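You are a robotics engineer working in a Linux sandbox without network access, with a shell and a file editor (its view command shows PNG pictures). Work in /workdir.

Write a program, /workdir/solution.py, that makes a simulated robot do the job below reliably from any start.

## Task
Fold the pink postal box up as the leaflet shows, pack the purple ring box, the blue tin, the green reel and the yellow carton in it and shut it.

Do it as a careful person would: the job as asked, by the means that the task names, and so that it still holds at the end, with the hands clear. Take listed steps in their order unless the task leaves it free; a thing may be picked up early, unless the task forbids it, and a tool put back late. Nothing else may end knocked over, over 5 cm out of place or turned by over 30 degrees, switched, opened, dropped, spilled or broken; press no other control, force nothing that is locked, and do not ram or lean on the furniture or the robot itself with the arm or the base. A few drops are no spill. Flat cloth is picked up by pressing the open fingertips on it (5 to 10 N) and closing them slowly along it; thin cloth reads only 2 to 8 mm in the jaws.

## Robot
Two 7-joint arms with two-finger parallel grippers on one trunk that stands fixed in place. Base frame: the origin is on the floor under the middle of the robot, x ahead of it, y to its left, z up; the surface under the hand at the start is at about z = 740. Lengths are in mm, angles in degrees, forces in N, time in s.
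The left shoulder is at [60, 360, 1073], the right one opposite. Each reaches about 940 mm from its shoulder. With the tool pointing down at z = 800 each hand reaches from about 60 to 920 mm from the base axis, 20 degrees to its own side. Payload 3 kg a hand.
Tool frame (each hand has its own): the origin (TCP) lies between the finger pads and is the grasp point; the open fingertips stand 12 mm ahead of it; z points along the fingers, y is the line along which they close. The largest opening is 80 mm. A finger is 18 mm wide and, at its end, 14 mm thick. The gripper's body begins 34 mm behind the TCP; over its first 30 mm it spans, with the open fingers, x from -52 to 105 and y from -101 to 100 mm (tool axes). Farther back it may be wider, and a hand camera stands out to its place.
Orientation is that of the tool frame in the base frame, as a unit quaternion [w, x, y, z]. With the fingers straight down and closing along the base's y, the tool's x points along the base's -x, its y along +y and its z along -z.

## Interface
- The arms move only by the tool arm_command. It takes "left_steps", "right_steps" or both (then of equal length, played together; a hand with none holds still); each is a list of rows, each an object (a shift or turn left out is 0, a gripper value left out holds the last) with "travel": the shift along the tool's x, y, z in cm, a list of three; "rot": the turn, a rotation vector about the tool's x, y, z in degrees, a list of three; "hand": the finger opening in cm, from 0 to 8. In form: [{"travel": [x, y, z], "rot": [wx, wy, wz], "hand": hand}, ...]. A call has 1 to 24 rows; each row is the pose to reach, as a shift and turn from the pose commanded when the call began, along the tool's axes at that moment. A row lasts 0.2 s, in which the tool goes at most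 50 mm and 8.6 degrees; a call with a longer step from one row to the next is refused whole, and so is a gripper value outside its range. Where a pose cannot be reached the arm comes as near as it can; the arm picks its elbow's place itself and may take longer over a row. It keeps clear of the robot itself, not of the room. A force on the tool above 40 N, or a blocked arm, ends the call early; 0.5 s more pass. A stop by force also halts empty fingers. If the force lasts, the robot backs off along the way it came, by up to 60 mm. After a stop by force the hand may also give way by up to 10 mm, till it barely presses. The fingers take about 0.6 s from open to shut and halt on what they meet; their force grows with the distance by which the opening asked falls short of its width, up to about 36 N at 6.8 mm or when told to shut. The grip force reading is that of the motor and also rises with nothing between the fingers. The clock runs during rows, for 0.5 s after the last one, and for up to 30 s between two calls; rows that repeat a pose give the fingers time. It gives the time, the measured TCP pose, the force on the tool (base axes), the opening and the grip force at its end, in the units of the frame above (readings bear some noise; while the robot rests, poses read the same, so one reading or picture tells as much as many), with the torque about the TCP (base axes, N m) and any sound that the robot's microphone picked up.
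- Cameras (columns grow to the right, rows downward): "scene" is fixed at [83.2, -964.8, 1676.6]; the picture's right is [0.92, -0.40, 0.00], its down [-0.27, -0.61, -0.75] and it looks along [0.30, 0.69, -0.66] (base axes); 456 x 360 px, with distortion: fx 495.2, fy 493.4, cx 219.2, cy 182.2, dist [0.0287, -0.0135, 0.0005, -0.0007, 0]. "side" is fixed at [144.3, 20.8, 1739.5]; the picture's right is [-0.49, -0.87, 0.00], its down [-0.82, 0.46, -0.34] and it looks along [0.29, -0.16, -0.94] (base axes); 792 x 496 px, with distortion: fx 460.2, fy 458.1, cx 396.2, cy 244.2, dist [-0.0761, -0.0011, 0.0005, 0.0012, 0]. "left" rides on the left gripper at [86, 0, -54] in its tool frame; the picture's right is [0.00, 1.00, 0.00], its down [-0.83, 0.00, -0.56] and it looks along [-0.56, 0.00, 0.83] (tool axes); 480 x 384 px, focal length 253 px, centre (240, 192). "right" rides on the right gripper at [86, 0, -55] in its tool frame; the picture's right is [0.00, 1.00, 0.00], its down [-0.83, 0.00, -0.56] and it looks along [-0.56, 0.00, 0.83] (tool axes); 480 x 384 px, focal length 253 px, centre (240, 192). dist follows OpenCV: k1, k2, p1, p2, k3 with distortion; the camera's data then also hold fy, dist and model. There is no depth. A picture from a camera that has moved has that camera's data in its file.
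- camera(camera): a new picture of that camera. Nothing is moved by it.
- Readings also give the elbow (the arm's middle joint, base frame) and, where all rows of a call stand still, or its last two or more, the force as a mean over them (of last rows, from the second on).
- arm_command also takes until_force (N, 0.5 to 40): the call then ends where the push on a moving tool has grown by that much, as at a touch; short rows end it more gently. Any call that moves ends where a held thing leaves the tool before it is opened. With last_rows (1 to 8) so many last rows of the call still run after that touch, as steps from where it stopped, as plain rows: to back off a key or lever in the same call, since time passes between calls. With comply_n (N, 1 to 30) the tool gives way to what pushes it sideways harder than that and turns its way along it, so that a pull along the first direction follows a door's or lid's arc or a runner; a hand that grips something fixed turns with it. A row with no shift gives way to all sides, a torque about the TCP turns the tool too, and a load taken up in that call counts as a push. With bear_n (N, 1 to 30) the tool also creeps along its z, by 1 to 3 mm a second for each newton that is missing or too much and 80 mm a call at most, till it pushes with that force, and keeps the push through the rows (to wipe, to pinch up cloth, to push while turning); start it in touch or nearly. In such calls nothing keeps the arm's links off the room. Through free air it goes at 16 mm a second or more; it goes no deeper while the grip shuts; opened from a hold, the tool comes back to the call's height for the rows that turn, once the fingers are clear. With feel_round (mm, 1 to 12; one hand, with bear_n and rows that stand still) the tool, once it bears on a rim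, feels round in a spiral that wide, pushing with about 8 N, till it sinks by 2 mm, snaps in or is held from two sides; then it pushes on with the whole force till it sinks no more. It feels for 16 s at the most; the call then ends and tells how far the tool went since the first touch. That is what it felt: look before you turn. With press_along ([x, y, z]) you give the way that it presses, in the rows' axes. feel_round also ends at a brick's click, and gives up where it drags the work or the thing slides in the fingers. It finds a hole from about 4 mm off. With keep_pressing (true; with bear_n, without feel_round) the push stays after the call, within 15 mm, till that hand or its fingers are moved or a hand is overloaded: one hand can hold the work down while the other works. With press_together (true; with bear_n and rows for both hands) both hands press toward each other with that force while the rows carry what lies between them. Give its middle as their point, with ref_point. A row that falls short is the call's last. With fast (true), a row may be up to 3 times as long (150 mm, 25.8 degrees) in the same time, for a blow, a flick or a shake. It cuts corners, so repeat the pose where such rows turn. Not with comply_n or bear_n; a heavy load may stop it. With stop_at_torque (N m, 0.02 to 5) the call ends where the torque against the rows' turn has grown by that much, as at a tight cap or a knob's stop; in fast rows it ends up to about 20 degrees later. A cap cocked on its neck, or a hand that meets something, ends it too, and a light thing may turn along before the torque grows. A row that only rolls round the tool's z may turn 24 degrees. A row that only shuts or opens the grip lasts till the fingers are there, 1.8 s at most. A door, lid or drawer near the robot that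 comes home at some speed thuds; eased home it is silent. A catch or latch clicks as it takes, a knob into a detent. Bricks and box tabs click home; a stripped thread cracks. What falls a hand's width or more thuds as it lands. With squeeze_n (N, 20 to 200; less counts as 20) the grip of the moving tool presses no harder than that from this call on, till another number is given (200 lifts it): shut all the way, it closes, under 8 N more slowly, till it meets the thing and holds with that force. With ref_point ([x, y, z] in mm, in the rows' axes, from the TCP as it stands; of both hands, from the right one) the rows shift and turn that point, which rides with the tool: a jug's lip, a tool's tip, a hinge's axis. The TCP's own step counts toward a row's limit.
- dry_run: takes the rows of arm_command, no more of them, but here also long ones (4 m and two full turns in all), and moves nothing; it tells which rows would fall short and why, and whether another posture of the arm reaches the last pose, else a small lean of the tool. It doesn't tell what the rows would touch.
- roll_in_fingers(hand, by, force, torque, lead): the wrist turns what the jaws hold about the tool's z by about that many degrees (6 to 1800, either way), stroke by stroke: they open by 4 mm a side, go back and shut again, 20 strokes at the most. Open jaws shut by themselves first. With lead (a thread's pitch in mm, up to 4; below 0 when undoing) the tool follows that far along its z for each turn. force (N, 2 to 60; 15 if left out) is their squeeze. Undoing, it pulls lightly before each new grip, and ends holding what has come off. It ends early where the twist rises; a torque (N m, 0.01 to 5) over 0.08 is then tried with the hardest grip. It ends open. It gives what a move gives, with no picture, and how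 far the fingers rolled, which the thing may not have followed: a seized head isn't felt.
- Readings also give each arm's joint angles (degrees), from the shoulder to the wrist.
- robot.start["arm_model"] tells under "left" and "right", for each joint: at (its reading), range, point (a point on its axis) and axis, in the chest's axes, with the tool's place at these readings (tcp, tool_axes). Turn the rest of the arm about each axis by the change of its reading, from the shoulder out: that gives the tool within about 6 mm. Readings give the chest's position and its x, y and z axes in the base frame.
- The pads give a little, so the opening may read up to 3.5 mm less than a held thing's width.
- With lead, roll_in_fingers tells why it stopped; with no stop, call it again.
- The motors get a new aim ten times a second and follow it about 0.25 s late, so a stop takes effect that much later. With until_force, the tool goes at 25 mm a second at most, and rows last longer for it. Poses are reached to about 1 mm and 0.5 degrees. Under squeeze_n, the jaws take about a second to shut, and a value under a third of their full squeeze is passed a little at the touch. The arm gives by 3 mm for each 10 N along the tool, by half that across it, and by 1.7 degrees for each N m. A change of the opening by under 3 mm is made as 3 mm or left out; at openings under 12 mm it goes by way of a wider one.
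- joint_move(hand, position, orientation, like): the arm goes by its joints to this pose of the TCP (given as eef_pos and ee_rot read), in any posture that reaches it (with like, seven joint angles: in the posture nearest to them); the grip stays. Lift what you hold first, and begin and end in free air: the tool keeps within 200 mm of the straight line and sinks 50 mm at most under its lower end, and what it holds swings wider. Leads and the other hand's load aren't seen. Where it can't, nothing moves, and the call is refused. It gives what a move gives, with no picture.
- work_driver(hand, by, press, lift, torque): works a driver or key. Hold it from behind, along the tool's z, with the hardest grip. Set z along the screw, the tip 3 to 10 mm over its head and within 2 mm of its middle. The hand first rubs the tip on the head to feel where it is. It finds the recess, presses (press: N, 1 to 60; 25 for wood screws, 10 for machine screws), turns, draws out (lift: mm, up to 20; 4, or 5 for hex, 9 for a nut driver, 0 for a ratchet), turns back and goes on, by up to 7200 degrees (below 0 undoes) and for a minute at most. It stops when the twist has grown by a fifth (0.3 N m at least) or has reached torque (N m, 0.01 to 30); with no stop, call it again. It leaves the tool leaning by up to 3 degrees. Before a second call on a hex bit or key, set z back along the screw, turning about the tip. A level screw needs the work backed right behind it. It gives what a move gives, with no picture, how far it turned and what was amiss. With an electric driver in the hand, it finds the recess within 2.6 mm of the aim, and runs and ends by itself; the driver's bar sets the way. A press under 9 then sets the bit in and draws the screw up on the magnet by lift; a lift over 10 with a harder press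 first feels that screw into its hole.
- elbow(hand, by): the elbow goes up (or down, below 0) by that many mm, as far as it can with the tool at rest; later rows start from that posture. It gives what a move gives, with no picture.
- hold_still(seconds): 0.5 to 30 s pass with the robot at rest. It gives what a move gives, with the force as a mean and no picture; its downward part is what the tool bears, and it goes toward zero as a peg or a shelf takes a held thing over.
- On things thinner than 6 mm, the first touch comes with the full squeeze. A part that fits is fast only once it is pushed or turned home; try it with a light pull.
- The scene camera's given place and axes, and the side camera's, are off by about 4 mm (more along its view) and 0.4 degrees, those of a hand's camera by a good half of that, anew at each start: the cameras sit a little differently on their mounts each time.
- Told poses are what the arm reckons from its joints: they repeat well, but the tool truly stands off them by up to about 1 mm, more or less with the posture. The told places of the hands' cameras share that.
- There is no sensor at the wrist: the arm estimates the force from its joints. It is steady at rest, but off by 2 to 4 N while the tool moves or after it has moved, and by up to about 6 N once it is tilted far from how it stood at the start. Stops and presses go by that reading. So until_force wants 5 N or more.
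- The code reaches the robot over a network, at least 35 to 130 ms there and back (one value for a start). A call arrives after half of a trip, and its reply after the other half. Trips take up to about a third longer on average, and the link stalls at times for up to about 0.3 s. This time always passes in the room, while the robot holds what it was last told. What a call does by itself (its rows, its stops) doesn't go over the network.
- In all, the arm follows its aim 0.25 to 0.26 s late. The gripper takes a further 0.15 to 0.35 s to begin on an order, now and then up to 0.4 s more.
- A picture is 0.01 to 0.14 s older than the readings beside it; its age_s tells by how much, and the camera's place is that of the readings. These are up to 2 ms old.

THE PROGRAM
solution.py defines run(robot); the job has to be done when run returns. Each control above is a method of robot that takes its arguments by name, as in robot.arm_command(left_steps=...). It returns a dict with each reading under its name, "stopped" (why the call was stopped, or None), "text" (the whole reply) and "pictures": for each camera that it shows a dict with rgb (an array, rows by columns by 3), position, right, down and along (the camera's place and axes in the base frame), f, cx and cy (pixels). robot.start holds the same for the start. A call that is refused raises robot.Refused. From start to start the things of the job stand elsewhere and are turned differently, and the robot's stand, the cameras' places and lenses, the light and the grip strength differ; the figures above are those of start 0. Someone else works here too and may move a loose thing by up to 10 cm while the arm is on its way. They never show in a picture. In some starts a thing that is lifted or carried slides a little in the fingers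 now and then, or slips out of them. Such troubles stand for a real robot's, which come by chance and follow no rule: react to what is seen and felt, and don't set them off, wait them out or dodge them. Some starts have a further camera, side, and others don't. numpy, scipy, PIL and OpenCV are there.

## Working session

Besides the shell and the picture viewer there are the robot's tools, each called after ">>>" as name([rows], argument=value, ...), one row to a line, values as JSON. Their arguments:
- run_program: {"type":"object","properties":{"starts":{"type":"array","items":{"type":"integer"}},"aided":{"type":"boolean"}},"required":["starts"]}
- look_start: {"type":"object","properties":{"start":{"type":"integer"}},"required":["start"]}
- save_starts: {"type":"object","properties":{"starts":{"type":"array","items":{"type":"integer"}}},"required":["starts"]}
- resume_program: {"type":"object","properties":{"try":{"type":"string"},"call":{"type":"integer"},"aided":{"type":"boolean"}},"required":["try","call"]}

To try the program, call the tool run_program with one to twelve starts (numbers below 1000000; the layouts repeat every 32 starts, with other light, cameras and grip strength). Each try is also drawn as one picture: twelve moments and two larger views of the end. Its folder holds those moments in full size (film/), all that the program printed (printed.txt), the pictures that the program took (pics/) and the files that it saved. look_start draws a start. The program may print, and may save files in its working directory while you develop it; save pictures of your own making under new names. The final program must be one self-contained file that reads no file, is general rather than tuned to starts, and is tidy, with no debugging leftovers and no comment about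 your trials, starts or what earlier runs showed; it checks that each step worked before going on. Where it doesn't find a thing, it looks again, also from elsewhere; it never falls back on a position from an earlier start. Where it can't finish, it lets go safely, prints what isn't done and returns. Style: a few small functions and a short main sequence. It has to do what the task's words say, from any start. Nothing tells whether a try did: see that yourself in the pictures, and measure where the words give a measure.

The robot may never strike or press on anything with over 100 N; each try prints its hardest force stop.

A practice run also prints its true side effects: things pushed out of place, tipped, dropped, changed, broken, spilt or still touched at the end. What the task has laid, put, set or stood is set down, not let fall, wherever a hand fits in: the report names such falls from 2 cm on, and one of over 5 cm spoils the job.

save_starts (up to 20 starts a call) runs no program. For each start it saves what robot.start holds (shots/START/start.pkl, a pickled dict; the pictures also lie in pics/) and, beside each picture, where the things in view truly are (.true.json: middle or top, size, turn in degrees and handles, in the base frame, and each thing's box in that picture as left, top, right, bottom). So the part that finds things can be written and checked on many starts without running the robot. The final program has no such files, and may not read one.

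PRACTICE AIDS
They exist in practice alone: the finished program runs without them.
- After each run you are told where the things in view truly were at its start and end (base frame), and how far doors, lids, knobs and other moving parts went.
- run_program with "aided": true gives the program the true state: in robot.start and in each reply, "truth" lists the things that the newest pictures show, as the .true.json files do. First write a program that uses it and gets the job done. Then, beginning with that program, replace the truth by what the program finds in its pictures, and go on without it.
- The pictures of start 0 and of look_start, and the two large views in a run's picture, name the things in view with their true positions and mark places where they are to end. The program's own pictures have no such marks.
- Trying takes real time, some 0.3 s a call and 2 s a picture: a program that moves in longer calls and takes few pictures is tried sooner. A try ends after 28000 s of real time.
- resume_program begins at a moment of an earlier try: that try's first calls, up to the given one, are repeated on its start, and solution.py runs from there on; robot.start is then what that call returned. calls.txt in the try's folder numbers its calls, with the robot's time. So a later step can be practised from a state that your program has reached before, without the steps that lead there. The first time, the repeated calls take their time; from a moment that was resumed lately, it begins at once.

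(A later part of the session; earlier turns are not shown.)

>>> run_program(starts=[1038,1039,1040,1041,1042,1043,1044,1045,1046,1047])

```text
start 1038: the program ran to its end; ended at 1020 s after 392 calls; force stops 0; side effects: none; picture: runs/139_start1038/film.png
truly, at the start (base frame, mm): pink postal box middle [600.0, -33.0, 741.0], turned -85.0 degrees; purple ring box middle [639.0, 249.0, 755.0], turned -45.0 degrees; pink postal box inside top [602.0, -32.0, 743.0], turned -85.0 degrees; blue tin middle [808.0, 219.0, 751.0], turned 43.0 degrees; green reel middle [537.0, -234.0, 750.0], turned 54.0 degrees; yellow carton middle [706.0, -257.0, 751.0], turned 175.0 degrees; pink postal box right front ear middle [521.0, -158.0, 741.0], turned to -0.0 degrees (shut 90.0, open 0.0); pink postal box right side middle [611.0, -150.0, 741.0], turned to 0.0 degrees (shut 90.0, open 0.0); pink postal box left back ear middle [676.0, 93.0, 741.0], turned to 0.0 degrees (shut 90.0, open 0.0); pink postal box right back ear middle [698.0, -142.0, 741.0], turned to 0.0 degrees (shut 90.0, open 0.0); pink postal box left side middle [589.0, 85.0, 741.0], turned to 0.0 degrees (shut 90.0, open 0.0); pink postal box left lid wing middle [763.0, 91.0, 741.0], turned to 0.0 degrees (shut 90.0, open 0.0); pink postal box front wall middle [512.0, -41.0, 741.0], turned to -0.0 degrees (shut 90.0, open 0.0); pink postal box left front ear middle [499.0, 77.0, 741.0], turned to -0.0 degrees (shut 90.0, open 0.0); pink postal box wall top middle [487.0, -43.0, 741.0], turned to -0.0 degrees (shut 90.0, open 0.0); pink postal box inner wall middle [463.0, -45.0, 741.0], turned to 0.0 degrees (shut 90.0, open 0.0)
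truly, at the end (base frame, mm): pink postal box middle [512.0, -40.0, 741.0], turned 0.0 degrees; purple ring box middle [476.0, -8.0, 758.0], turned 90.0 degrees; pink postal box inside top [512.0, -39.0, 743.0], turned 0.0 degrees; blue tin middle [476.0, -58.0, 754.0], turned 161.0 degrees; green reel middle [550.0, -14.0, 753.0], turned 125.0 degrees; yellow carton middle [548.0, -58.0, 754.0], turned -1.0 degrees; pink postal box wall top middle [513.0, -104.0, 785.0], turned to 89.7 degrees (shut 90.0, open 0.0); pink postal box front wall middle [513.0, -107.0, 763.0], turned to 89.3 degrees (shut 90.0, open 0.0); pink postal box back wall middle [512.0, 27.0, 763.0], turned to 87.2 degrees (shut 90.0, open 0.0); pink postal box inner wall middle [513.0, -100.0, 763.0], turned to 89.4 degrees (shut 90.0, open 0.0); pink postal box lid flap middle [513.0, -96.0, 764.0], turned to 85.1 degrees (shut 90.0, open 0.0); pink postal box left front ear middle [443.0, -104.0, 763.0], turned to 89.5 degrees (shut 90.0, open 0.0); pink postal box left back ear middle [440.0, 23.0, 763.0], turned to 89.3 degrees (shut 90.0, open 0.0); pink postal box lid middle [512.0, -33.0, 783.0], turned to 94.4 degrees (shut 90.0, open 0.0); pink postal box right front ear middle [582.0, -104.0, 763.0], turned to 89.5 degrees (shut 90.0, open 0.0); pink postal box right back ear middle [585.0, 23.0, 763.0], turned to 89.3 degrees (shut 90.0, open 0.0)
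truly, parts that move: pink postal box right front ear turns from 90 (shut) to 0 (open) degrees: -0 at the start, -0 to 153.9 on the way, 89.5 at the end; pink postal box right side turns from 90 (shut) to 0 (open) degrees: 0 at the start, 0 to 133.2 on the way, 89.4 at the end; pink postal box left back ear turns from 90 (shut) to 0 (open) degrees: 0 at the start, 0 to 152.8 on the way, 89.3 at the end; pink postal box right back ear turns from 90 (shut) to 0 (open) degrees: 0 at the start, 0 to 153.5 on the way, 89.3 at the end; pink postal box left side turns from 90 (shut) to 0 (open) degrees: 0 at the start, 0 to 132.8 on the way, 89.8 at the end; pink postal box left lid wing turns from 90 (shut) to 0 (open) degrees: 0 at the start, 0 to 167.3 on the way, 94.6 at the end; pink postal box front wall turns from 90 (shut) to 0 (open) degrees: -0 at the start, -0 to 91.6 on the way, 89.3 at the end; pink postal box left front ear turns from 90 (shut) to 0 (open) degrees: -0 at the start, -0 to 150.9 on the way, 89.5 at the end
Drawing back: the thing is not in the fingers
The box is folded, packed and shut.

start 1039: the program ran to its end; ended at 956 s after 355 calls; force stops 0; side effects: none; picture: runs/139_start1039/film.png
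truly, at the start (base frame, mm): pink postal box middle [538.0, -22.0, 741.0], turned -64.0 degrees; purple ring box middle [507.0, 201.0, 755.0], turned -56.0 degrees; pink postal box inside top [539.0, -21.0, 743.0], turned -64.0 degrees; blue tin middle [623.0, 259.0, 751.0], turned -65.0 degrees; green reel middle [559.0, -257.0, 750.0], turned -79.0 degrees; yellow carton middle [488.0, -427.0, 751.0], turned 118.0 degrees; pink postal box left back ear middle [565.0, 123.0, 741.0], turned to 0.0 degrees (shut 90.0, open 0.0); pink postal box left side middle [486.0, 84.0, 741.0], turned to 0.0 degrees (shut 90.0, open 0.0); pink postal box left lid wing middle [647.0, 152.0, 741.0], turned to 0.0 degrees (shut 90.0, open 0.0); pink postal box back wall middle [617.0, 17.0, 741.0], turned to -0.0 degrees (shut 90.0, open 0.0); pink postal box left front ear middle [405.0, 45.0, 741.0], turned to -0.0 degrees (shut 90.0, open 0.0); pink postal box right front ear middle [508.0, -167.0, 741.0], turned to -0.0 degrees (shut 90.0, open 0.0); pink postal box lid middle [692.0, 53.0, 741.0], turned to -0.0 degrees (shut 90.0, open 0.0); pink postal box right side middle [590.0, -128.0, 741.0], turned to 0.0 degrees (shut 90.0, open 0.0); pink postal box front wall middle [458.0, -60.0, 741.0], turned to -0.0 degrees (shut 90.0, open 0.0); pink postal box wall top middle [436.0, -71.0, 741.0], turned to -0.0 degrees (shut 90.0, open 0.0)
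truly, at the end (base frame, mm): pink postal box middle [500.0, -38.0, 741.0], turned 0.0 degrees; purple ring box middle [464.0, -6.0, 758.0], turned 0.0 degrees; pink postal box inside top [500.0, -36.0, 743.0], turned 0.0 degrees; yellow carton middle [537.0, -58.0, 754.0], turned 180.0 degrees; pink postal box wall top middle [500.0, -102.0, 785.0], turned to 89.9 degrees (shut 90.0, open 0.0); pink postal box back wall middle [500.0, 29.0, 763.0], turned to 87.2 degrees (shut 90.0, open 0.0); pink postal box front wall middle [500.0, -105.0, 763.0], turned to 89.3 degrees (shut 90.0, open 0.0); pink postal box inner wall middle [500.0, -98.0, 763.0], turned to 89.2 degrees (shut 90.0, open 0.0); pink postal box lid flap middle [500.0, -93.0, 764.0], turned to 85.1 degrees (shut 90.0, open 0.0); pink postal box lid middle [500.0, -31.0, 783.0], turned to 94.4 degrees (shut 90.0, open 0.0); pink postal box left front ear middle [431.0, -102.0, 763.0], turned to 89.5 degrees (shut 90.0, open 0.0); pink postal box right front ear middle [570.0, -101.0, 763.0], turned to 89.5 degrees (shut 90.0, open 0.0); pink postal box right back ear middle [572.0, 26.0, 763.0], turned to 89.3 degrees (shut 90.0, open 0.0); pink postal box left back ear middle [427.0, 25.0, 763.0], turned to 89.3 degrees (shut 90.0, open 0.0); pink postal box right lid wing middle [591.0, -33.0, 767.0], turned to 94.3 degrees (shut 90.0, open 0.0); pink postal box left lid wing middle [409.0, -34.0, 767.0], turned to 93.4 degrees (shut 90.0, open 0.0)
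truly, parts that move: pink postal box left back ear turns from 90 (shut) to 0 (open) degrees: 0 at the start, 0 to 151.4 on the way, 89.3 at the end; pink postal box left side turns from 90 (shut) to 0 (open) degrees: 0 at the start, 0 to 133 on the way, 89.6 at the end; pink postal box left lid wing turns from 90 (shut) to 0 (open) degrees: 0 at the start, 0 to 166.5 on the way, 93.4 at the end; pink postal box back wall turns from 90 (shut) to 0 (open) degrees: -0 at the start, -0.2 to 90.6 on the way, 87.2 at the end; pink postal box left front ear turns from 90 (shut) to 0 (open) degrees: -0 at the start, -0 to 153.8 on the way, 89.5 at the end; pink postal box right front ear turns from 90 (shut) to 0 (open) degrees: -0 at the start, -0 to 151.1 on the way, 89.5 at the end; pink postal box lid turns from 90 (shut) to 0 (open) degrees: -0 at the start, -0.1 to 94.4 on the way, 94.4 at the end; pink postal box right side turns from 90 (shut) to 0 (open) degrees: 0 at the start, 0 to 133 on the way, 89.4 at the end
The box is folded, packed and shut.

start 1040: the program ran to its end; ended at 946 s after 374 calls; force stops 0; side effects: none; picture: runs/139_start1040/film.png
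truly, at the start (base frame, mm): pink postal box middle [537.0, -146.0, 741.0], turned -94.0 degrees; purple ring box middle [636.0, 58.0, 755.0], turned 116.0 degrees; pink postal box inside top [538.0, -146.0, 743.0], turned -94.0 degrees; blue tin middle [612.0, 184.0, 751.0], turned 28.0 degrees; green reel middle [546.0, -335.0, 750.0], turned -8.0 degrees; yellow carton middle [645.0, -336.0, 751.0], turned -37.0 degrees; pink postal box right side middle [528.0, -264.0, 741.0], turned to 0.0 degrees (shut 90.0, open 0.0); pink postal box right front ear middle [438.0, -257.0, 741.0], turned to -0.0 degrees (shut 90.0, open 0.0); pink postal box right back ear middle [615.0, -270.0, 741.0], turned to 0.0 degrees (shut 90.0, open 0.0); pink postal box right lid wing middle [702.0, -266.0, 741.0], turned to 0.0 degrees (shut 90.0, open 0.0); pink postal box left front ear middle [455.0, -22.0, 741.0], turned to -0.0 degrees (shut 90.0, open 0.0); pink postal box left side middle [545.0, -28.0, 741.0], turned to 0.0 degrees (shut 90.0, open 0.0); pink postal box front wall middle [449.0, -140.0, 741.0], turned to -0.0 degrees (shut 90.0, open 0.0); pink postal box back wall middle [625.0, -152.0, 741.0], turned to -0.0 degrees (shut 90.0, open 0.0); pink postal box wall top middle [424.0, -138.0, 741.0], turned to -0.0 degrees (shut 90.0, open 0.0); pink postal box inner wall middle [399.0, -136.0, 741.0], turned to 0.0 degrees (shut 90.0, open 0.0)
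truly, at the end (base frame, mm): pink postal box middle [498.0, -40.0, 741.0], turned 0.0 degrees; purple ring box middle [463.0, -8.0, 758.0], turned -180.0 degrees; pink postal box inside top [498.0, -39.0, 743.0], turned 0.0 degrees; blue tin middle [463.0, -58.0, 754.0], turned 151.0 degrees; green reel middle [537.0, -12.0, 753.0], turned 65.0 degrees; yellow carton middle [534.0, -55.0, 754.0], turned -1.0 degrees; pink postal box wall top middle [499.0, -104.0, 784.0], turned to 91.7 degrees (shut 90.0, open 0.0); pink postal box lid flap middle [499.0, -96.0, 768.0], turned to 86.6 degrees (shut 90.0, open 0.0); pink postal box front wall middle [499.0, -107.0, 763.0], turned to 89.3 degrees (shut 90.0, open 0.0); pink postal box back wall middle [498.0, 27.0, 763.0], turned to 87.0 degrees (shut 90.0, open 0.0); pink postal box inner wall middle [499.0, -100.0, 763.0], turned to 87.4 degrees (shut 90.0, open 0.0); pink postal box lid middle [498.0, -33.0, 785.0], turned to 92.7 degrees (shut 90.0, open 0.0); pink postal box right front ear middle [568.0, -104.0, 763.0], turned to 89.5 degrees (shut 90.0, open 0.0); pink postal box left front ear middle [429.0, -104.0, 763.0], turned to 89.5 degrees (shut 90.0, open 0.0); pink postal box right back ear middle [570.0, 23.0, 763.0], turned to 89.3 degrees (shut 90.0, open 0.0); pink postal box left back ear middle [426.0, 23.0, 763.0], turned to 89.3 degrees (shut 90.0, open 0.0)
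truly, parts that move: pink postal box right side turns from 90 (shut) to 0 (open) degrees: 0 at the start, 0 to 130.3 on the way, 89.4 at the end; pink postal box right front ear turns from 90 (shut) to 0 (open) degrees: -0 at the start, -0 to 154.2 on the way, 89.5 at the end; pink postal box right back ear turns from 90 (shut) to 0 (open) degrees: 0 at the start, 0 to 151 on the way, 89.3 at the end; pink postal box right lid wing turns from 90 (shut) to 0 (open) degrees: 0 at the start, 0 to 163.4 on the way, 90.7 at the end; pink postal box left front ear turns from 90 (shut) to 0 (open) degrees: -0 at the start, -0 to 152.9 on the way, 89.5 at the end; pink postal box left side turns from 90 (shut) to 0 (open) degrees: 0 at the start, 0 to 129.4 on the way, 89.5 at the end; pink postal box front wall turns from 90 (shut) to 0 (open) degrees: -0 at the start, -0 to 91.7 on the way, 89.3 at the end; pink postal box back wall turns from 90 (shut) to 0 (open) degrees: -0 at the start, -0.2 to 90.6 on the way, 87 at the end
The box is folded, packed and shut.

start 1041: the program ran to its end; ended at 999 s after 399 calls; force stops 0; side effects: none; picture: runs/139_start1041/film.png
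truly, at the start (base frame, mm): pink postal box middle [598.0, 66.0, 741.0], turned -83.0 degrees; purple ring box middle [458.0, 253.0, 755.0], turned 53.0 degrees; pink postal box inside top [600.0, 67.0, 743.0], turned -83.0 degrees; blue tin middle [761.0, 478.0, 751.0], turned 63.0 degrees; green reel middle [717.0, -141.0, 750.0], turned -174.0 degrees; yellow carton middle [575.0, -221.0, 751.0], turned -95.0 degrees; pink postal box left back ear middle [670.0, 194.0, 741.0], turned to 0.0 degrees (shut 90.0, open 0.0); pink postal box left side middle [583.0, 184.0, 741.0], turned to 0.0 degrees (shut 90.0, open 0.0); pink postal box right front ear middle [524.0, -62.0, 741.0], turned to -0.0 degrees (shut 90.0, open 0.0); pink postal box right side middle [613.0, -51.0, 741.0], turned to 0.0 degrees (shut 90.0, open 0.0); pink postal box left front ear middle [494.0, 172.0, 741.0], turned to -0.0 degrees (shut 90.0, open 0.0); pink postal box left lid wing middle [757.0, 195.0, 741.0], turned to 0.0 degrees (shut 90.0, open 0.0); pink postal box right back ear middle [700.0, -40.0, 741.0], turned to 0.0 degrees (shut 90.0, open 0.0); pink postal box back wall middle [686.0, 77.0, 741.0], turned to -0.0 degrees (shut 90.0, open 0.0); pink postal box front wall middle [511.0, 55.0, 741.0], turned to -0.0 degrees (shut 90.0, open 0.0); pink postal box wall top middle [486.0, 52.0, 741.0], turned to -0.0 degrees (shut 90.0, open 0.0)
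truly, at the end (base frame, mm): pink postal box middle [515.0, -40.0, 741.0], turned 1.0 degrees; purple ring box middle [479.0, -9.0, 758.0], turned -179.0 degrees; pink postal box inside top [515.0, -39.0, 743.0], turned 1.0 degrees; blue tin middle [479.0, -60.0, 754.0], turned 169.0 degrees; green reel middle [553.0, -10.0, 753.0], turned -102.0 degrees; yellow carton middle [553.0, -56.0, 754.0], turned 1.0 degrees; pink postal box wall top middle [516.0, -104.0, 785.0], turned to 89.9 degrees (shut 90.0, open 0.0); pink postal box front wall middle [516.0, -107.0, 763.0], turned to 89.3 degrees (shut 90.0, open 0.0); pink postal box back wall middle [515.0, 27.0, 763.0], turned to 87.2 degrees (shut 90.0, open 0.0); pink postal box inner wall middle [516.0, -100.0, 763.0], turned to 89.1 degrees (shut 90.0, open 0.0); pink postal box lid flap middle [516.0, -96.0, 764.0], turned to 85.2 degrees (shut 90.0, open 0.0); pink postal box left front ear middle [446.0, -104.0, 763.0], turned to 89.5 degrees (shut 90.0, open 0.0); pink postal box left back ear middle [442.0, 22.0, 763.0], turned to 89.3 degrees (shut 90.0, open 0.0); pink postal box lid middle [515.0, -33.0, 783.0], turned to 94.3 degrees (shut 90.0, open 0.0); pink postal box right front ear middle [585.0, -103.0, 763.0], turned to 89.5 degrees (shut 90.0, open 0.0); pink postal box right back ear middle [587.0, 24.0, 763.0], turned to 89.3 degrees (shut 90.0, open 0.0)
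truly, parts that move: pink postal box left back ear turns from 90 (shut) to 0 (open) degrees: 0 at the start, 0 to 153.6 on the way, 89.3 at the end; pink postal box left side turns from 90 (shut) to 0 (open) degrees: 0 at the start, 0 to 131.6 on the way, 89.6 at the end; pink postal box right front ear turns from 90 (shut) to 0 (open) degrees: -0 at the start, -0 to 154.7 on the way, 89.5 at the end; pink postal box right side turns from 90 (shut) to 0 (open) degrees: 0 at the start, 0 to 132.3 on the way, 89.4 at the end; pink postal box left front ear turns from 90 (shut) to 0 (open) degrees: -0 at the start, -0 to 152.7 on the way, 89.5 at the end; pink postal box left lid wing turns from 90 (shut) to 0 (open) degrees: 0 at the start, 0 to 163.4 on the way, 92.1 at the end; pink postal box right back ear turns from 90 (shut) to 0 (open) degrees: 0 at the start, 0 to 152.8 on the way, 89.3 at the end; pink postal box back wall turns from 90 (shut) to 0 (open) degrees: -0 at the start, -0.1 to 90.6 on the way, 87.2 at the end
Drawing back: a finger landed on something
The box is folded, packed and shut.

start 1042: the program ran to its end; ended at 930 s after 370 calls; force stops 1, the hardest at 40 N; side effects: none; picture: runs/139_start1042/film.png
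truly, at the start (base frame, mm): pink postal box middle [553.0, -151.0, 741.0], turned -79.0 degrees; purple ring box middle [574.0, 59.0, 755.0], turned 126.0 degrees; pink postal box inside top [555.0, -151.0, 743.0], turned -79.0 degrees; blue tin middle [807.0, 254.0, 751.0], turned 90.0 degrees; green reel middle [513.0, -455.0, 750.0], turned -8.0 degrees; yellow carton middle [774.0, -406.0, 751.0], turned -143.0 degrees; pink postal box left lid wing middle [703.0, -11.0, 741.0], turned to 0.0 degrees (shut 90.0, open 0.0); pink postal box left back ear middle [616.0, -18.0, 741.0], turned to 0.0 degrees (shut 90.0, open 0.0); pink postal box right front ear middle [487.0, -284.0, 741.0], turned to -0.0 degrees (shut 90.0, open 0.0); pink postal box left side middle [530.0, -35.0, 741.0], turned to 0.0 degrees (shut 90.0, open 0.0); pink postal box right side middle [576.0, -267.0, 741.0], turned to 0.0 degrees (shut 90.0, open 0.0); pink postal box inner wall middle [418.0, -178.0, 741.0], turned to -0.0 degrees (shut 90.0, open 0.0); pink postal box wall top middle [442.0, -173.0, 741.0], turned to -0.0 degrees (shut 90.0, open 0.0); pink postal box front wall middle [466.0, -168.0, 741.0], turned to -0.0 degrees (shut 90.0, open 0.0); pink postal box lid middle [721.0, -118.0, 741.0], turned to -0.0 degrees (shut 90.0, open 0.0); pink postal box back wall middle [639.0, -134.0, 741.0], turned to -0.0 degrees (shut 90.0, open 0.0)
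truly, at the end (base frame, mm): pink postal box middle [514.0, -41.0, 741.0], turned -1.0 degrees; purple ring box middle [478.0, -8.0, 758.0], turned -92.0 degrees; pink postal box inside top [514.0, -39.0, 743.0], turned -1.0 degrees; blue tin middle [477.0, -60.0, 754.0], turned -167.0 degrees; green reel middle [552.0, -12.0, 753.0], turned 63.0 degrees; yellow carton middle [549.0, -58.0, 754.0], turned -1.0 degrees; pink postal box wall top middle [513.0, -104.0, 785.0], turned to 87.6 degrees (shut 90.0, open 0.0); pink postal box front wall middle [513.0, -108.0, 763.0], turned to 89.3 degrees (shut 90.0, open 0.0); pink postal box back wall middle [515.0, 27.0, 763.0], turned to 87.1 degrees (shut 90.0, open 0.0); pink postal box inner wall middle [513.0, -101.0, 764.0], turned to 91.4 degrees (shut 90.0, open 0.0); pink postal box lid flap middle [513.0, -96.0, 764.0], turned to 85.4 degrees (shut 90.0, open 0.0); pink postal box left back ear middle [443.0, 24.0, 763.0], turned to 89.3 degrees (shut 90.0, open 0.0); pink postal box left front ear middle [443.0, -103.0, 763.0], turned to 89.5 degrees (shut 90.0, open 0.0); pink postal box lid middle [514.0, -34.0, 783.0], turned to 94.1 degrees (shut 90.0, open 0.0); pink postal box right front ear middle [582.0, -106.0, 763.0], turned to 89.5 degrees (shut 90.0, open 0.0); pink postal box right back ear middle [587.0, 21.0, 763.0], turned to 89.3 degrees (shut 90.0, open 0.0)
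truly, parts that move: pink postal box left lid wing turns from 90 (shut) to 0 (open) degrees: 0 at the start, 0 to 166.5 on the way, 94 at the end; pink postal box left back ear turns from 90 (shut) to 0 (open) degrees: 0 at the start, 0 to 154.4 on the way, 89.3 at the end; pink postal box right front ear turns from 90 (shut) to 0 (open) degrees: -0 at the start, -0 to 153.1 on the way, 89.5 at the end; pink postal box left side turns from 90 (shut) to 0 (open) degrees: 0 at the start, 0 to 132.9 on the way, 89.8 at the end; pink postal box right side turns from 90 (shut) to 0 (open) degrees: 0 at the start, 0 to 132.4 on the way, 89.3 at the end; pink postal box inner wall turns from 90 (shut) to 0 (open) degrees: -0 at the start, -0 to 109.7 on the way, 91.4 at the end; pink postal box wall top turns from 90 (shut) to 0 (open) degrees: -0 at the start, -0 to 92.7 on the way, 87.6 at the end; pink postal box front wall turns from 90 (shut) to 0 (open) degrees: -0 at the start, -0 to 91.6 on the way, 89.3 at the end
Drawing back: stopped in row 1 (right hand): the force on the tool passed its limit at 40 N (the readings are from after the stop); the commanded pose is now the measured one
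The box is folded, packed and shut.

start 1043: the program ran to its end; ended at 1059 s after 404 calls; force stops 0; side effects: none; picture: runs/139_start1043/film.png
truly, at the start (base frame, mm): pink postal box middle [670.0, 46.0, 741.0], turned 76.0 degrees; purple ring box middle [538.0, 281.0, 755.0], turned -113.0 degrees; pink postal box inside top [668.0, 47.0, 743.0], turned 76.0 degrees; blue tin middle [819.0, 208.0, 751.0], turned -178.0 degrees; green reel middle [588.0, -171.0, 750.0], turned 64.0 degrees; yellow carton middle [514.0, -269.0, 751.0], turned -63.0 degrees; pink postal box right back ear middle [613.0, 182.0, 741.0], turned to 0.0 degrees (shut 90.0, open 0.0); pink postal box right lid wing middle [527.0, 193.0, 741.0], turned to 0.0 degrees (shut 90.0, open 0.0); pink postal box right side middle [698.0, 161.0, 741.0], turned to 0.0 degrees (shut 90.0, open 0.0); pink postal box left side middle [641.0, -69.0, 741.0], turned to 0.0 degrees (shut 90.0, open 0.0); pink postal box back wall middle [584.0, 67.0, 741.0], turned to -0.0 degrees (shut 90.0, open 0.0); pink postal box left front ear middle [729.0, -90.0, 741.0], turned to -0.0 degrees (shut 90.0, open 0.0); pink postal box lid middle [503.0, 88.0, 741.0], turned to -0.0 degrees (shut 90.0, open 0.0); pink postal box left back ear middle [556.0, -47.0, 741.0], turned to 0.0 degrees (shut 90.0, open 0.0); pink postal box right front ear middle [786.0, 139.0, 741.0], turned to -0.0 degrees (shut 90.0, open 0.0); pink postal box lid flap middle [427.0, 107.0, 741.0], turned to -0.0 degrees (shut 90.0, open 0.0)
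truly, at the end (base frame, mm): pink postal box middle [573.0, -40.0, 741.0], turned 0.0 degrees; purple ring box middle [538.0, -9.0, 758.0], turned 0.0 degrees; pink postal box inside top [573.0, -39.0, 743.0], turned 0.0 degrees; blue tin middle [537.0, -60.0, 754.0], turned -70.0 degrees; green reel middle [609.0, -14.0, 753.0], turned 144.0 degrees; yellow carton middle [610.0, -57.0, 754.0], turned 0.0 degrees; pink postal box wall top middle [573.0, -104.0, 785.0], turned to 86.4 degrees (shut 90.0, open 0.0); pink postal box left front ear middle [503.0, -104.0, 763.0], turned to 89.5 degrees (shut 90.0, open 0.0); pink postal box left back ear middle [500.0, 23.0, 763.0], turned to 89.3 degrees (shut 90.0, open 0.0); pink postal box front wall middle [573.0, -107.0, 763.0], turned to 89.3 degrees (shut 90.0, open 0.0); pink postal box back wall middle [572.0, 27.0, 763.0], turned to 87.2 degrees (shut 90.0, open 0.0); pink postal box inner wall middle [573.0, -100.0, 764.0], turned to 92.6 degrees (shut 90.0, open 0.0); pink postal box lid flap middle [573.0, -96.0, 763.0], turned to 84.8 degrees (shut 90.0, open 0.0); pink postal box lid middle [573.0, -33.0, 782.0], turned to 94.8 degrees (shut 90.0, open 0.0); pink postal box left lid wing middle [481.0, -36.0, 766.0], turned to 92.2 degrees (shut 90.0, open 0.0); pink postal box right front ear middle [642.0, -104.0, 763.0], turned to 89.5 degrees (shut 90.0, open 0.0)
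truly, parts that move: pink postal box right back ear turns from 90 (shut) to 0 (open) degrees: 0 at the start, 0 to 152.8 on the way, 89.4 at the end; pink postal box right lid wing turns from 90 (shut) to 0 (open) degrees: 0 at the start, 0 to 167.2 on the way, 93.4 at the end; pink postal box right side turns from 90 (shut) to 0 (open) degrees: 0 at the start, 0 to 132.8 on the way, 89.5 at the end; pink postal box left side turns from 90 (shut) to 0 (open) degrees: 0 at the start, 0 to 133.7 on the way, 89.8 at the end; pink postal box back wall turns from 90 (shut) to 0 (open) degrees: -0 at the start, -0.2 to 90.6 on the way, 87.2 at the end; pink postal box left front ear turns from 90 (shut) to 0 (open) degrees: -0 at the start, -0 to 154.4 on the way, 89.5 at the end; pink postal box lid turns from 90 (shut) to 0 (open) degrees: -0 at the start, -0.1 to 94.8 on the way, 94.8 at the end; pink postal box left back ear turns from 90 (shut) to 0 (open) degrees: 0 at the start, 0 to 153.5 on the way, 89.3 at the end
The box is folded, packed and shut.

start 1044: the program ran to its end; ended at 1079 s after 418 calls; force stops 0; side effects: none; picture: runs/139_start1044/film.png
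truly, at the start (base frame, mm): pink postal box middle [607.0, -99.0, 741.0], turned -95.0 degrees; purple ring box middle [691.0, 208.0, 755.0], turned 66.0 degrees; pink postal box inside top [608.0, -100.0, 743.0], turned -95.0 degrees; blue tin middle [736.0, 125.0, 751.0], turned -72.0 degrees; green reel middle [616.0, -460.0, 750.0], turned 57.0 degrees; yellow carton middle [706.0, -287.0, 751.0], turned -171.0 degrees; pink postal box left side middle [617.0, 18.0, 741.0], turned to 0.0 degrees (shut 90.0, open 0.0); pink postal box left back ear middle [704.0, 11.0, 741.0], turned to 0.0 degrees (shut 90.0, open 0.0); pink postal box left front ear middle [527.0, 26.0, 741.0], turned to -0.0 degrees (shut 90.0, open 0.0); pink postal box left lid wing middle [789.0, -7.0, 741.0], turned to 0.0 degrees (shut 90.0, open 0.0); pink postal box right front ear middle [506.0, -209.0, 741.0], turned to -0.0 degrees (shut 90.0, open 0.0); pink postal box right side middle [596.0, -217.0, 741.0], turned to 0.0 degrees (shut 90.0, open 0.0); pink postal box back wall middle [694.0, -107.0, 741.0], turned to -0.0 degrees (shut 90.0, open 0.0); pink postal box front wall middle [519.0, -92.0, 741.0], turned to -0.0 degrees (shut 90.0, open 0.0); pink postal box right back ear middle [684.0, -224.0, 741.0], turned to 0.0 degrees (shut 90.0, open 0.0); pink postal box wall top middle [494.0, -90.0, 741.0], turned to -0.0 degrees (shut 90.0, open 0.0)
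truly, at the end (base frame, mm): pink postal box middle [512.0, -41.0, 741.0], turned 0.0 degrees; purple ring box middle [476.0, -10.0, 758.0], turned 180.0 degrees; pink postal box inside top [512.0, -39.0, 743.0], turned 0.0 degrees; blue tin middle [476.0, -59.0, 754.0], turned 29.0 degrees; green reel middle [549.0, -14.0, 753.0], turned 135.0 degrees; yellow carton middle [547.0, -59.0, 754.0], turned 0.0 degrees; pink postal box wall top middle [512.0, -104.0, 785.0], turned to 89.9 degrees (shut 90.0, open 0.0); pink postal box front wall middle [512.0, -107.0, 763.0], turned to 89.3 degrees (shut 90.0, open 0.0); pink postal box back wall middle [512.0, 27.0, 763.0], turned to 87.2 degrees (shut 90.0, open 0.0); pink postal box inner wall middle [512.0, -100.0, 763.0], turned to 89.1 degrees (shut 90.0, open 0.0); pink postal box lid flap middle [512.0, -96.0, 764.0], turned to 85.1 degrees (shut 90.0, open 0.0); pink postal box left front ear middle [443.0, -104.0, 763.0], turned to 89.5 degrees (shut 90.0, open 0.0); pink postal box left back ear middle [440.0, 23.0, 763.0], turned to 89.3 degrees (shut 90.0, open 0.0); pink postal box lid middle [512.0, -33.0, 783.0], turned to 94.4 degrees (shut 90.0, open 0.0); pink postal box right front ear middle [582.0, -104.0, 763.0], turned to 89.5 degrees (shut 90.0, open 0.0); pink postal box right back ear middle [585.0, 23.0, 763.0], turned to 89.3 degrees (shut 90.0, open 0.0)
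truly, parts that move: pink postal box left side turns from 90 (shut) to 0 (open) degrees: 0 at the start, 0 to 131 on the way, 89.8 at the end; pink postal box left back ear turns from 90 (shut) to 0 (open) degrees: 0 at the start, 0 to 153.4 on the way, 89.3 at the end; pink postal box left front ear turns from 90 (shut) to 0 (open) degrees: -0 at the start, -0 to 153.3 on the way, 89.5 at the end; pink postal box left lid wing turns from 90 (shut) to 0 (open) degrees: 0 at the start, 0 to 167.1 on the way, 94.2 at the end; pink postal box right front ear turns from 90 (shut) to 0 (open) degrees: -0 at the start, -0 to 151.8 on the way, 89.5 at the end; pink postal box right side turns from 90 (shut) to 0 (open) degrees: 0 at the start, 0 to 132 on the way, 89.4 at the end; pink postal box back wall turns from 90 (shut) to 0 (open) degrees: -0 at the start, -0.1 to 90.6 on the way, 87.2 at the end; pink postal box front wall turns from 90 (shut) to 0 (open) degrees: -0 at the start, -0 to 91.6 on the way, 89.3 at the end
Drawing back: stopped in row 11 (left hand): the held thing left the tool; the commanded pose is now the measured one
Drawing back: stopped in row 11 (right hand): the held thing left the tool; the commanded pose is now the measured one
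The box is folded, packed and shut.

start 1045: the program ran to its end; ended at 941 s after 373 calls; force stops 0; side effects: none; picture: runs/139_start1045/film.png
truly, at the start (base frame, mm): pink postal box middle [452.0, -53.0, 741.0], turned -123.0 degrees; purple ring box middle [601.0, 225.0, 755.0], turned -172.0 degrees; pink postal box inside top [453.0, -54.0, 743.0], turned -123.0 degrees; blue tin middle [713.0, 70.0, 751.0], turned 21.0 degrees; green reel middle [375.0, -304.0, 750.0], turned 24.0 degrees; yellow carton middle [499.0, -426.0, 751.0], turned -107.0 degrees; pink postal box left front ear middle [440.0, 95.0, 741.0], turned to -0.0 degrees (shut 90.0, open 0.0); pink postal box left side middle [516.0, 46.0, 741.0], turned to 0.0 degrees (shut 90.0, open 0.0); pink postal box front wall middle [378.0, -5.0, 741.0], turned to -0.0 degrees (shut 90.0, open 0.0); pink postal box left back ear middle [590.0, -2.0, 741.0], turned to 0.0 degrees (shut 90.0, open 0.0); pink postal box wall top middle [357.0, 8.0, 741.0], turned to -0.0 degrees (shut 90.0, open 0.0); pink postal box inner wall middle [337.0, 22.0, 741.0], turned to -0.0 degrees (shut 90.0, open 0.0); pink postal box back wall middle [526.0, -101.0, 741.0], turned to -0.0 degrees (shut 90.0, open 0.0); pink postal box left lid wing middle [657.0, -57.0, 741.0], turned to 0.0 degrees (shut 90.0, open 0.0); pink postal box right lid wing middle [539.0, -238.0, 741.0], turned to 0.0 degrees (shut 90.0, open 0.0); pink postal box right back ear middle [462.0, -200.0, 741.0], turned to 0.0 degrees (shut 90.0, open 0.0)
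truly, at the end (base frame, mm): pink postal box middle [499.0, -41.0, 741.0], turned 0.0 degrees; pink postal box inside top [499.0, -39.0, 743.0], turned 0.0 degrees; blue tin middle [463.0, -55.0, 754.0], turned 135.0 degrees; green reel middle [536.0, -9.0, 753.0], turned 83.0 degrees; pink postal box wall top middle [499.0, -105.0, 785.0], turned to 90.5 degrees (shut 90.0, open 0.0); pink postal box back wall middle [499.0, 27.0, 763.0], turned to 87.1 degrees (shut 90.0, open 0.0); pink postal box front wall middle [499.0, -108.0, 763.0], turned to 89.3 degrees (shut 90.0, open 0.0); pink postal box inner wall middle [499.0, -101.0, 763.0], turned to 88.5 degrees (shut 90.0, open 0.0); pink postal box lid flap middle [499.0, -96.0, 765.0], turned to 85.6 degrees (shut 90.0, open 0.0); pink postal box lid middle [499.0, -34.0, 783.0], turned to 93.9 degrees (shut 90.0, open 0.0); pink postal box right front ear middle [568.0, -105.0, 763.0], turned to 89.5 degrees (shut 90.0, open 0.0); pink postal box left front ear middle [429.0, -104.0, 763.0], turned to 89.5 degrees (shut 90.0, open 0.0); pink postal box right back ear middle [571.0, 22.0, 763.0], turned to 89.3 degrees (shut 90.0, open 0.0); pink postal box left back ear middle [427.0, 23.0, 763.0], turned to 89.3 degrees (shut 90.0, open 0.0); pink postal box left lid wing middle [408.0, -36.0, 767.0], turned to 93.8 degrees (shut 90.0, open 0.0); pink postal box right lid wing middle [590.0, -37.0, 767.0], turned to 93.3 degrees (shut 90.0, open 0.0)
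truly, parts that move: pink postal box left front ear turns from 90 (shut) to 0 (open) degrees: -0 at the start, -0 to 154.1 on the way, 89.5 at the end; pink postal box left side turns from 90 (shut) to 0 (open) degrees: 0 at the start, 0 to 132.4 on the way, 89.8 at the end; pink postal box front wall turns from 90 (shut) to 0 (open) degrees: -0 at the start, -0 to 91.7 on the way, 89.3 at the end; pink postal box left back ear turns from 90 (shut) to 0 (open) degrees: 0 at the start, 0 to 154 on the way, 89.3 at the end; pink postal box wall top turns from 90 (shut) to 0 (open) degrees: -0 at the start, -0 to 90.8 on the way, 90.5 at the end; pink postal box inner wall turns from 90 (shut) to 0 (open) degrees: -0 at the start, -0 to 109.8 on the way, 88.5 at the end; pink postal box back wall turns from 90 (shut) to 0 (open) degrees: -0 at the start, -0.1 to 90.6 on the way, 87.1 at the end; pink postal box left lid wing turns from 90 (shut) to 0 (open) degrees: 0 at the start, 0 to 167.9 on the way, 93.8 at the end
The box is folded, packed and shut.

start 1046: the program ran to its end; ended at 982 s after 384 calls; force stops 0; side effects: none; picture: runs/139_start1046/film.png
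truly, at the start (base frame, mm): pink postal box middle [580.0, -26.0, 741.0], turned -88.0 degrees; purple ring box middle [626.0, 265.0, 755.0], turned -69.0 degrees; pink postal box inside top [581.0, -26.0, 743.0], turned -88.0 degrees; blue tin middle [763.0, 136.0, 751.0], turned -147.0 degrees; green reel middle [684.0, -227.0, 750.0], turned -128.0 degrees; yellow carton middle [505.0, -239.0, 751.0], turned 91.0 degrees; pink postal box left side middle [575.0, 92.0, 741.0], turned to 0.0 degrees (shut 90.0, open 0.0); pink postal box left back ear middle [662.0, 95.0, 741.0], turned to 0.0 degrees (shut 90.0, open 0.0); pink postal box left front ear middle [485.0, 88.0, 741.0], turned to -0.0 degrees (shut 90.0, open 0.0); pink postal box left lid wing middle [749.0, 89.0, 741.0], turned to 0.0 degrees (shut 90.0, open 0.0); pink postal box right front ear middle [494.0, -147.0, 741.0], turned to -0.0 degrees (shut 90.0, open 0.0); pink postal box right side middle [584.0, -144.0, 741.0], turned to 0.0 degrees (shut 90.0, open 0.0); pink postal box back wall middle [668.0, -22.0, 741.0], turned to -0.0 degrees (shut 90.0, open 0.0); pink postal box front wall middle [491.0, -29.0, 741.0], turned to -0.0 degrees (shut 90.0, open 0.0); pink postal box lid middle [751.0, -19.0, 741.0], turned to -0.0 degrees (shut 90.0, open 0.0); pink postal box wall top middle [467.0, -30.0, 741.0], turned to -0.0 degrees (shut 90.0, open 0.0)
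truly, at the end (base frame, mm): pink postal box middle [518.0, -39.0, 741.0], turned 0.0 degrees; purple ring box middle [481.0, -8.0, 758.0], turned 1.0 degrees; pink postal box inside top [518.0, -38.0, 743.0], turned 0.0 degrees; blue tin middle [482.0, -60.0, 754.0], turned -21.0 degrees; green reel middle [555.0, -12.0, 753.0], turned -61.0 degrees; yellow carton middle [552.0, -56.0, 754.0], turned -180.0 degrees; pink postal box wall top middle [518.0, -103.0, 785.0], turned to 89.4 degrees (shut 90.0, open 0.0); pink postal box front wall middle [518.0, -106.0, 763.0], turned to 89.3 degrees (shut 90.0, open 0.0); pink postal box back wall middle [517.0, 28.0, 763.0], turned to 87.2 degrees (shut 90.0, open 0.0); pink postal box inner wall middle [518.0, -99.0, 763.0], turned to 89.7 degrees (shut 90.0, open 0.0); pink postal box lid flap middle [518.0, -95.0, 764.0], turned to 85.3 degrees (shut 90.0, open 0.0); pink postal box left front ear middle [448.0, -103.0, 763.0], turned to 89.5 degrees (shut 90.0, open 0.0); pink postal box left back ear middle [445.0, 24.0, 763.0], turned to 89.3 degrees (shut 90.0, open 0.0); pink postal box lid middle [518.0, -32.0, 783.0], turned to 94.2 degrees (shut 90.0, open 0.0); pink postal box right front ear middle [587.0, -102.0, 763.0], turned to 89.5 degrees (shut 90.0, open 0.0); pink postal box right back ear middle [590.0, 24.0, 763.0], turned to 89.3 degrees (shut 90.0, open 0.0)
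truly, parts that move: pink postal box left side turns from 90 (shut) to 0 (open) degrees: 0 at the start, 0 to 131.5 on the way, 89.7 at the end; pink postal box left back ear turns from 90 (shut) to 0 (open) degrees: 0 at the start, 0 to 153 on the way, 89.3 at the end; pink postal box left front ear turns from 90 (shut) to 0 (open) degrees: -0 at the start, -0 to 154.6 on the way, 89.5 at the end; pink postal box left lid wing turns from 90 (shut) to 0 (open) degrees: 0 at the start, 0 to 165.6 on the way, 93.5 at the end; pink postal box right front ear turns from 90 (shut) to 0 (open) degrees: -0 at the start, -0 to 151.1 on the way, 89.5 at the end; pink postal box right side turns from 90 (shut) to 0 (open) degrees: 0 at the start, 0 to 131.1 on the way, 89.4 at the end; pink postal box back wall turns from 90 (shut) to 0 (open) degrees: -0 at the start, -0.2 to 90.6 on the way, 87.2 at the end; pink postal box front wall turns from 90 (shut) to 0 (open) degrees: -0 at the start, -0 to 91.6 on the way, 89.3 at the end
Drawing back: stopped in row 7 (left hand): the held thing left the tool; the commanded pose is now the measured one
The box is folded, packed and shut.

start 1047: the program ran to its end; ended at 936 s after 360 calls; force stops 0; side effects: none; picture: runs/139_start1047/film.png
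truly, at the start (base frame, mm): pink postal box middle [618.0, -105.0, 741.0], turned -114.0 degrees; purple ring box middle [695.0, 182.0, 755.0], turned -34.0 degrees; pink postal box inside top [620.0, -105.0, 743.0], turned -114.0 degrees; blue tin middle [503.0, 89.0, 751.0], turned -172.0 degrees; green reel middle [768.0, -376.0, 750.0], turned 98.0 degrees; yellow carton middle [662.0, -354.0, 751.0], turned -129.0 degrees; pink postal box left front ear middle [584.0, 40.0, 741.0], turned to -0.0 degrees (shut 90.0, open 0.0); pink postal box left side middle [667.0, 3.0, 741.0], turned to 0.0 degrees (shut 90.0, open 0.0); pink postal box inner wall middle [493.0, -48.0, 741.0], turned to 0.0 degrees (shut 90.0, open 0.0); pink postal box wall top middle [515.0, -58.0, 741.0], turned to -0.0 degrees (shut 90.0, open 0.0); pink postal box front wall middle [538.0, -68.0, 741.0], turned to -0.0 degrees (shut 90.0, open 0.0); pink postal box right front ear middle [488.0, -175.0, 741.0], turned to -0.0 degrees (shut 90.0, open 0.0); pink postal box right side middle [570.0, -212.0, 741.0], turned to 0.0 degrees (shut 90.0, open 0.0); pink postal box left back ear middle [747.0, -33.0, 741.0], turned to 0.0 degrees (shut 90.0, open 0.0); pink postal box right back ear middle [650.0, -248.0, 741.0], turned to 0.0 degrees (shut 90.0, open 0.0); pink postal box back wall middle [699.0, -141.0, 741.0], turned to -0.0 degrees (shut 90.0, open 0.0)
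truly, at the end (base frame, mm): pink postal box middle [574.0, -40.0, 741.0], turned 0.0 degrees; purple ring box middle [538.0, -11.0, 758.0], turned 90.0 degrees; pink postal box inside top [574.0, -39.0, 743.0], turned 0.0 degrees; blue tin middle [538.0, -62.0, 754.0], turned -66.0 degrees; green reel middle [611.0, -13.0, 753.0], turned 175.0 degrees; yellow carton middle [610.0, -60.0, 754.0], turned 0.0 degrees; pink postal box wall top middle [575.0, -104.0, 785.0], turned to 88.9 degrees (shut 90.0, open 0.0); pink postal box left front ear middle [505.0, -104.0, 763.0], turned to 89.5 degrees (shut 90.0, open 0.0); pink postal box left back ear middle [502.0, 22.0, 763.0], turned to 89.3 degrees (shut 90.0, open 0.0); pink postal box back wall middle [574.0, 27.0, 763.0], turned to 87.2 degrees (shut 90.0, open 0.0); pink postal box front wall middle [575.0, -107.0, 763.0], turned to 89.3 degrees (shut 90.0, open 0.0); pink postal box inner wall middle [575.0, -100.0, 764.0], turned to 90.2 degrees (shut 90.0, open 0.0); pink postal box lid flap middle [575.0, -96.0, 763.0], turned to 84.8 degrees (shut 90.0, open 0.0); pink postal box lid middle [574.0, -33.0, 782.0], turned to 94.7 degrees (shut 90.0, open 0.0); pink postal box left lid wing middle [483.0, -36.0, 766.0], turned to 93.0 degrees (shut 90.0, open 0.0); pink postal box right front ear middle [644.0, -103.0, 763.0], turned to 89.5 degrees (shut 90.0, open 0.0)
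truly, parts that move: pink postal box left front ear turns from 90 (shut) to 0 (open) degrees: -0 at the start, -0 to 152.3 on the way, 89.5 at the end; pink postal box left side turns from 90 (shut) to 0 (open) degrees: 0 at the start, 0 to 133.9 on the way, 89.8 at the end; pink postal box inner wall turns from 90 (shut) to 0 (open) degrees: 0 at the start, 0 to 109.2 on the way, 90.2 at the end; pink postal box wall top turns from 90 (shut) to 0 (open) degrees: -0 at the start, -0 to 89.2 on the way, 88.9 at the end; pink postal box front wall turns from 90 (shut) to 0 (open) degrees: -0 at the start, -0 to 91.6 on the way, 89.3 at the end; pink postal box right front ear turns from 90 (shut) to 0 (open) degrees: -0 at the start, -0 to 150.5 on the way, 89.5 at the end; pink postal box right side turns from 90 (shut) to 0 (open) degrees: 0 at the start, 0 to 132.8 on the way, 89.5 at the end; pink postal box left back ear turns from 90 (shut) to 0 (open) degrees: 0 at the start, 0 to 149 on the way, 89.3 at the end
The box is folded, packed and shut.
```

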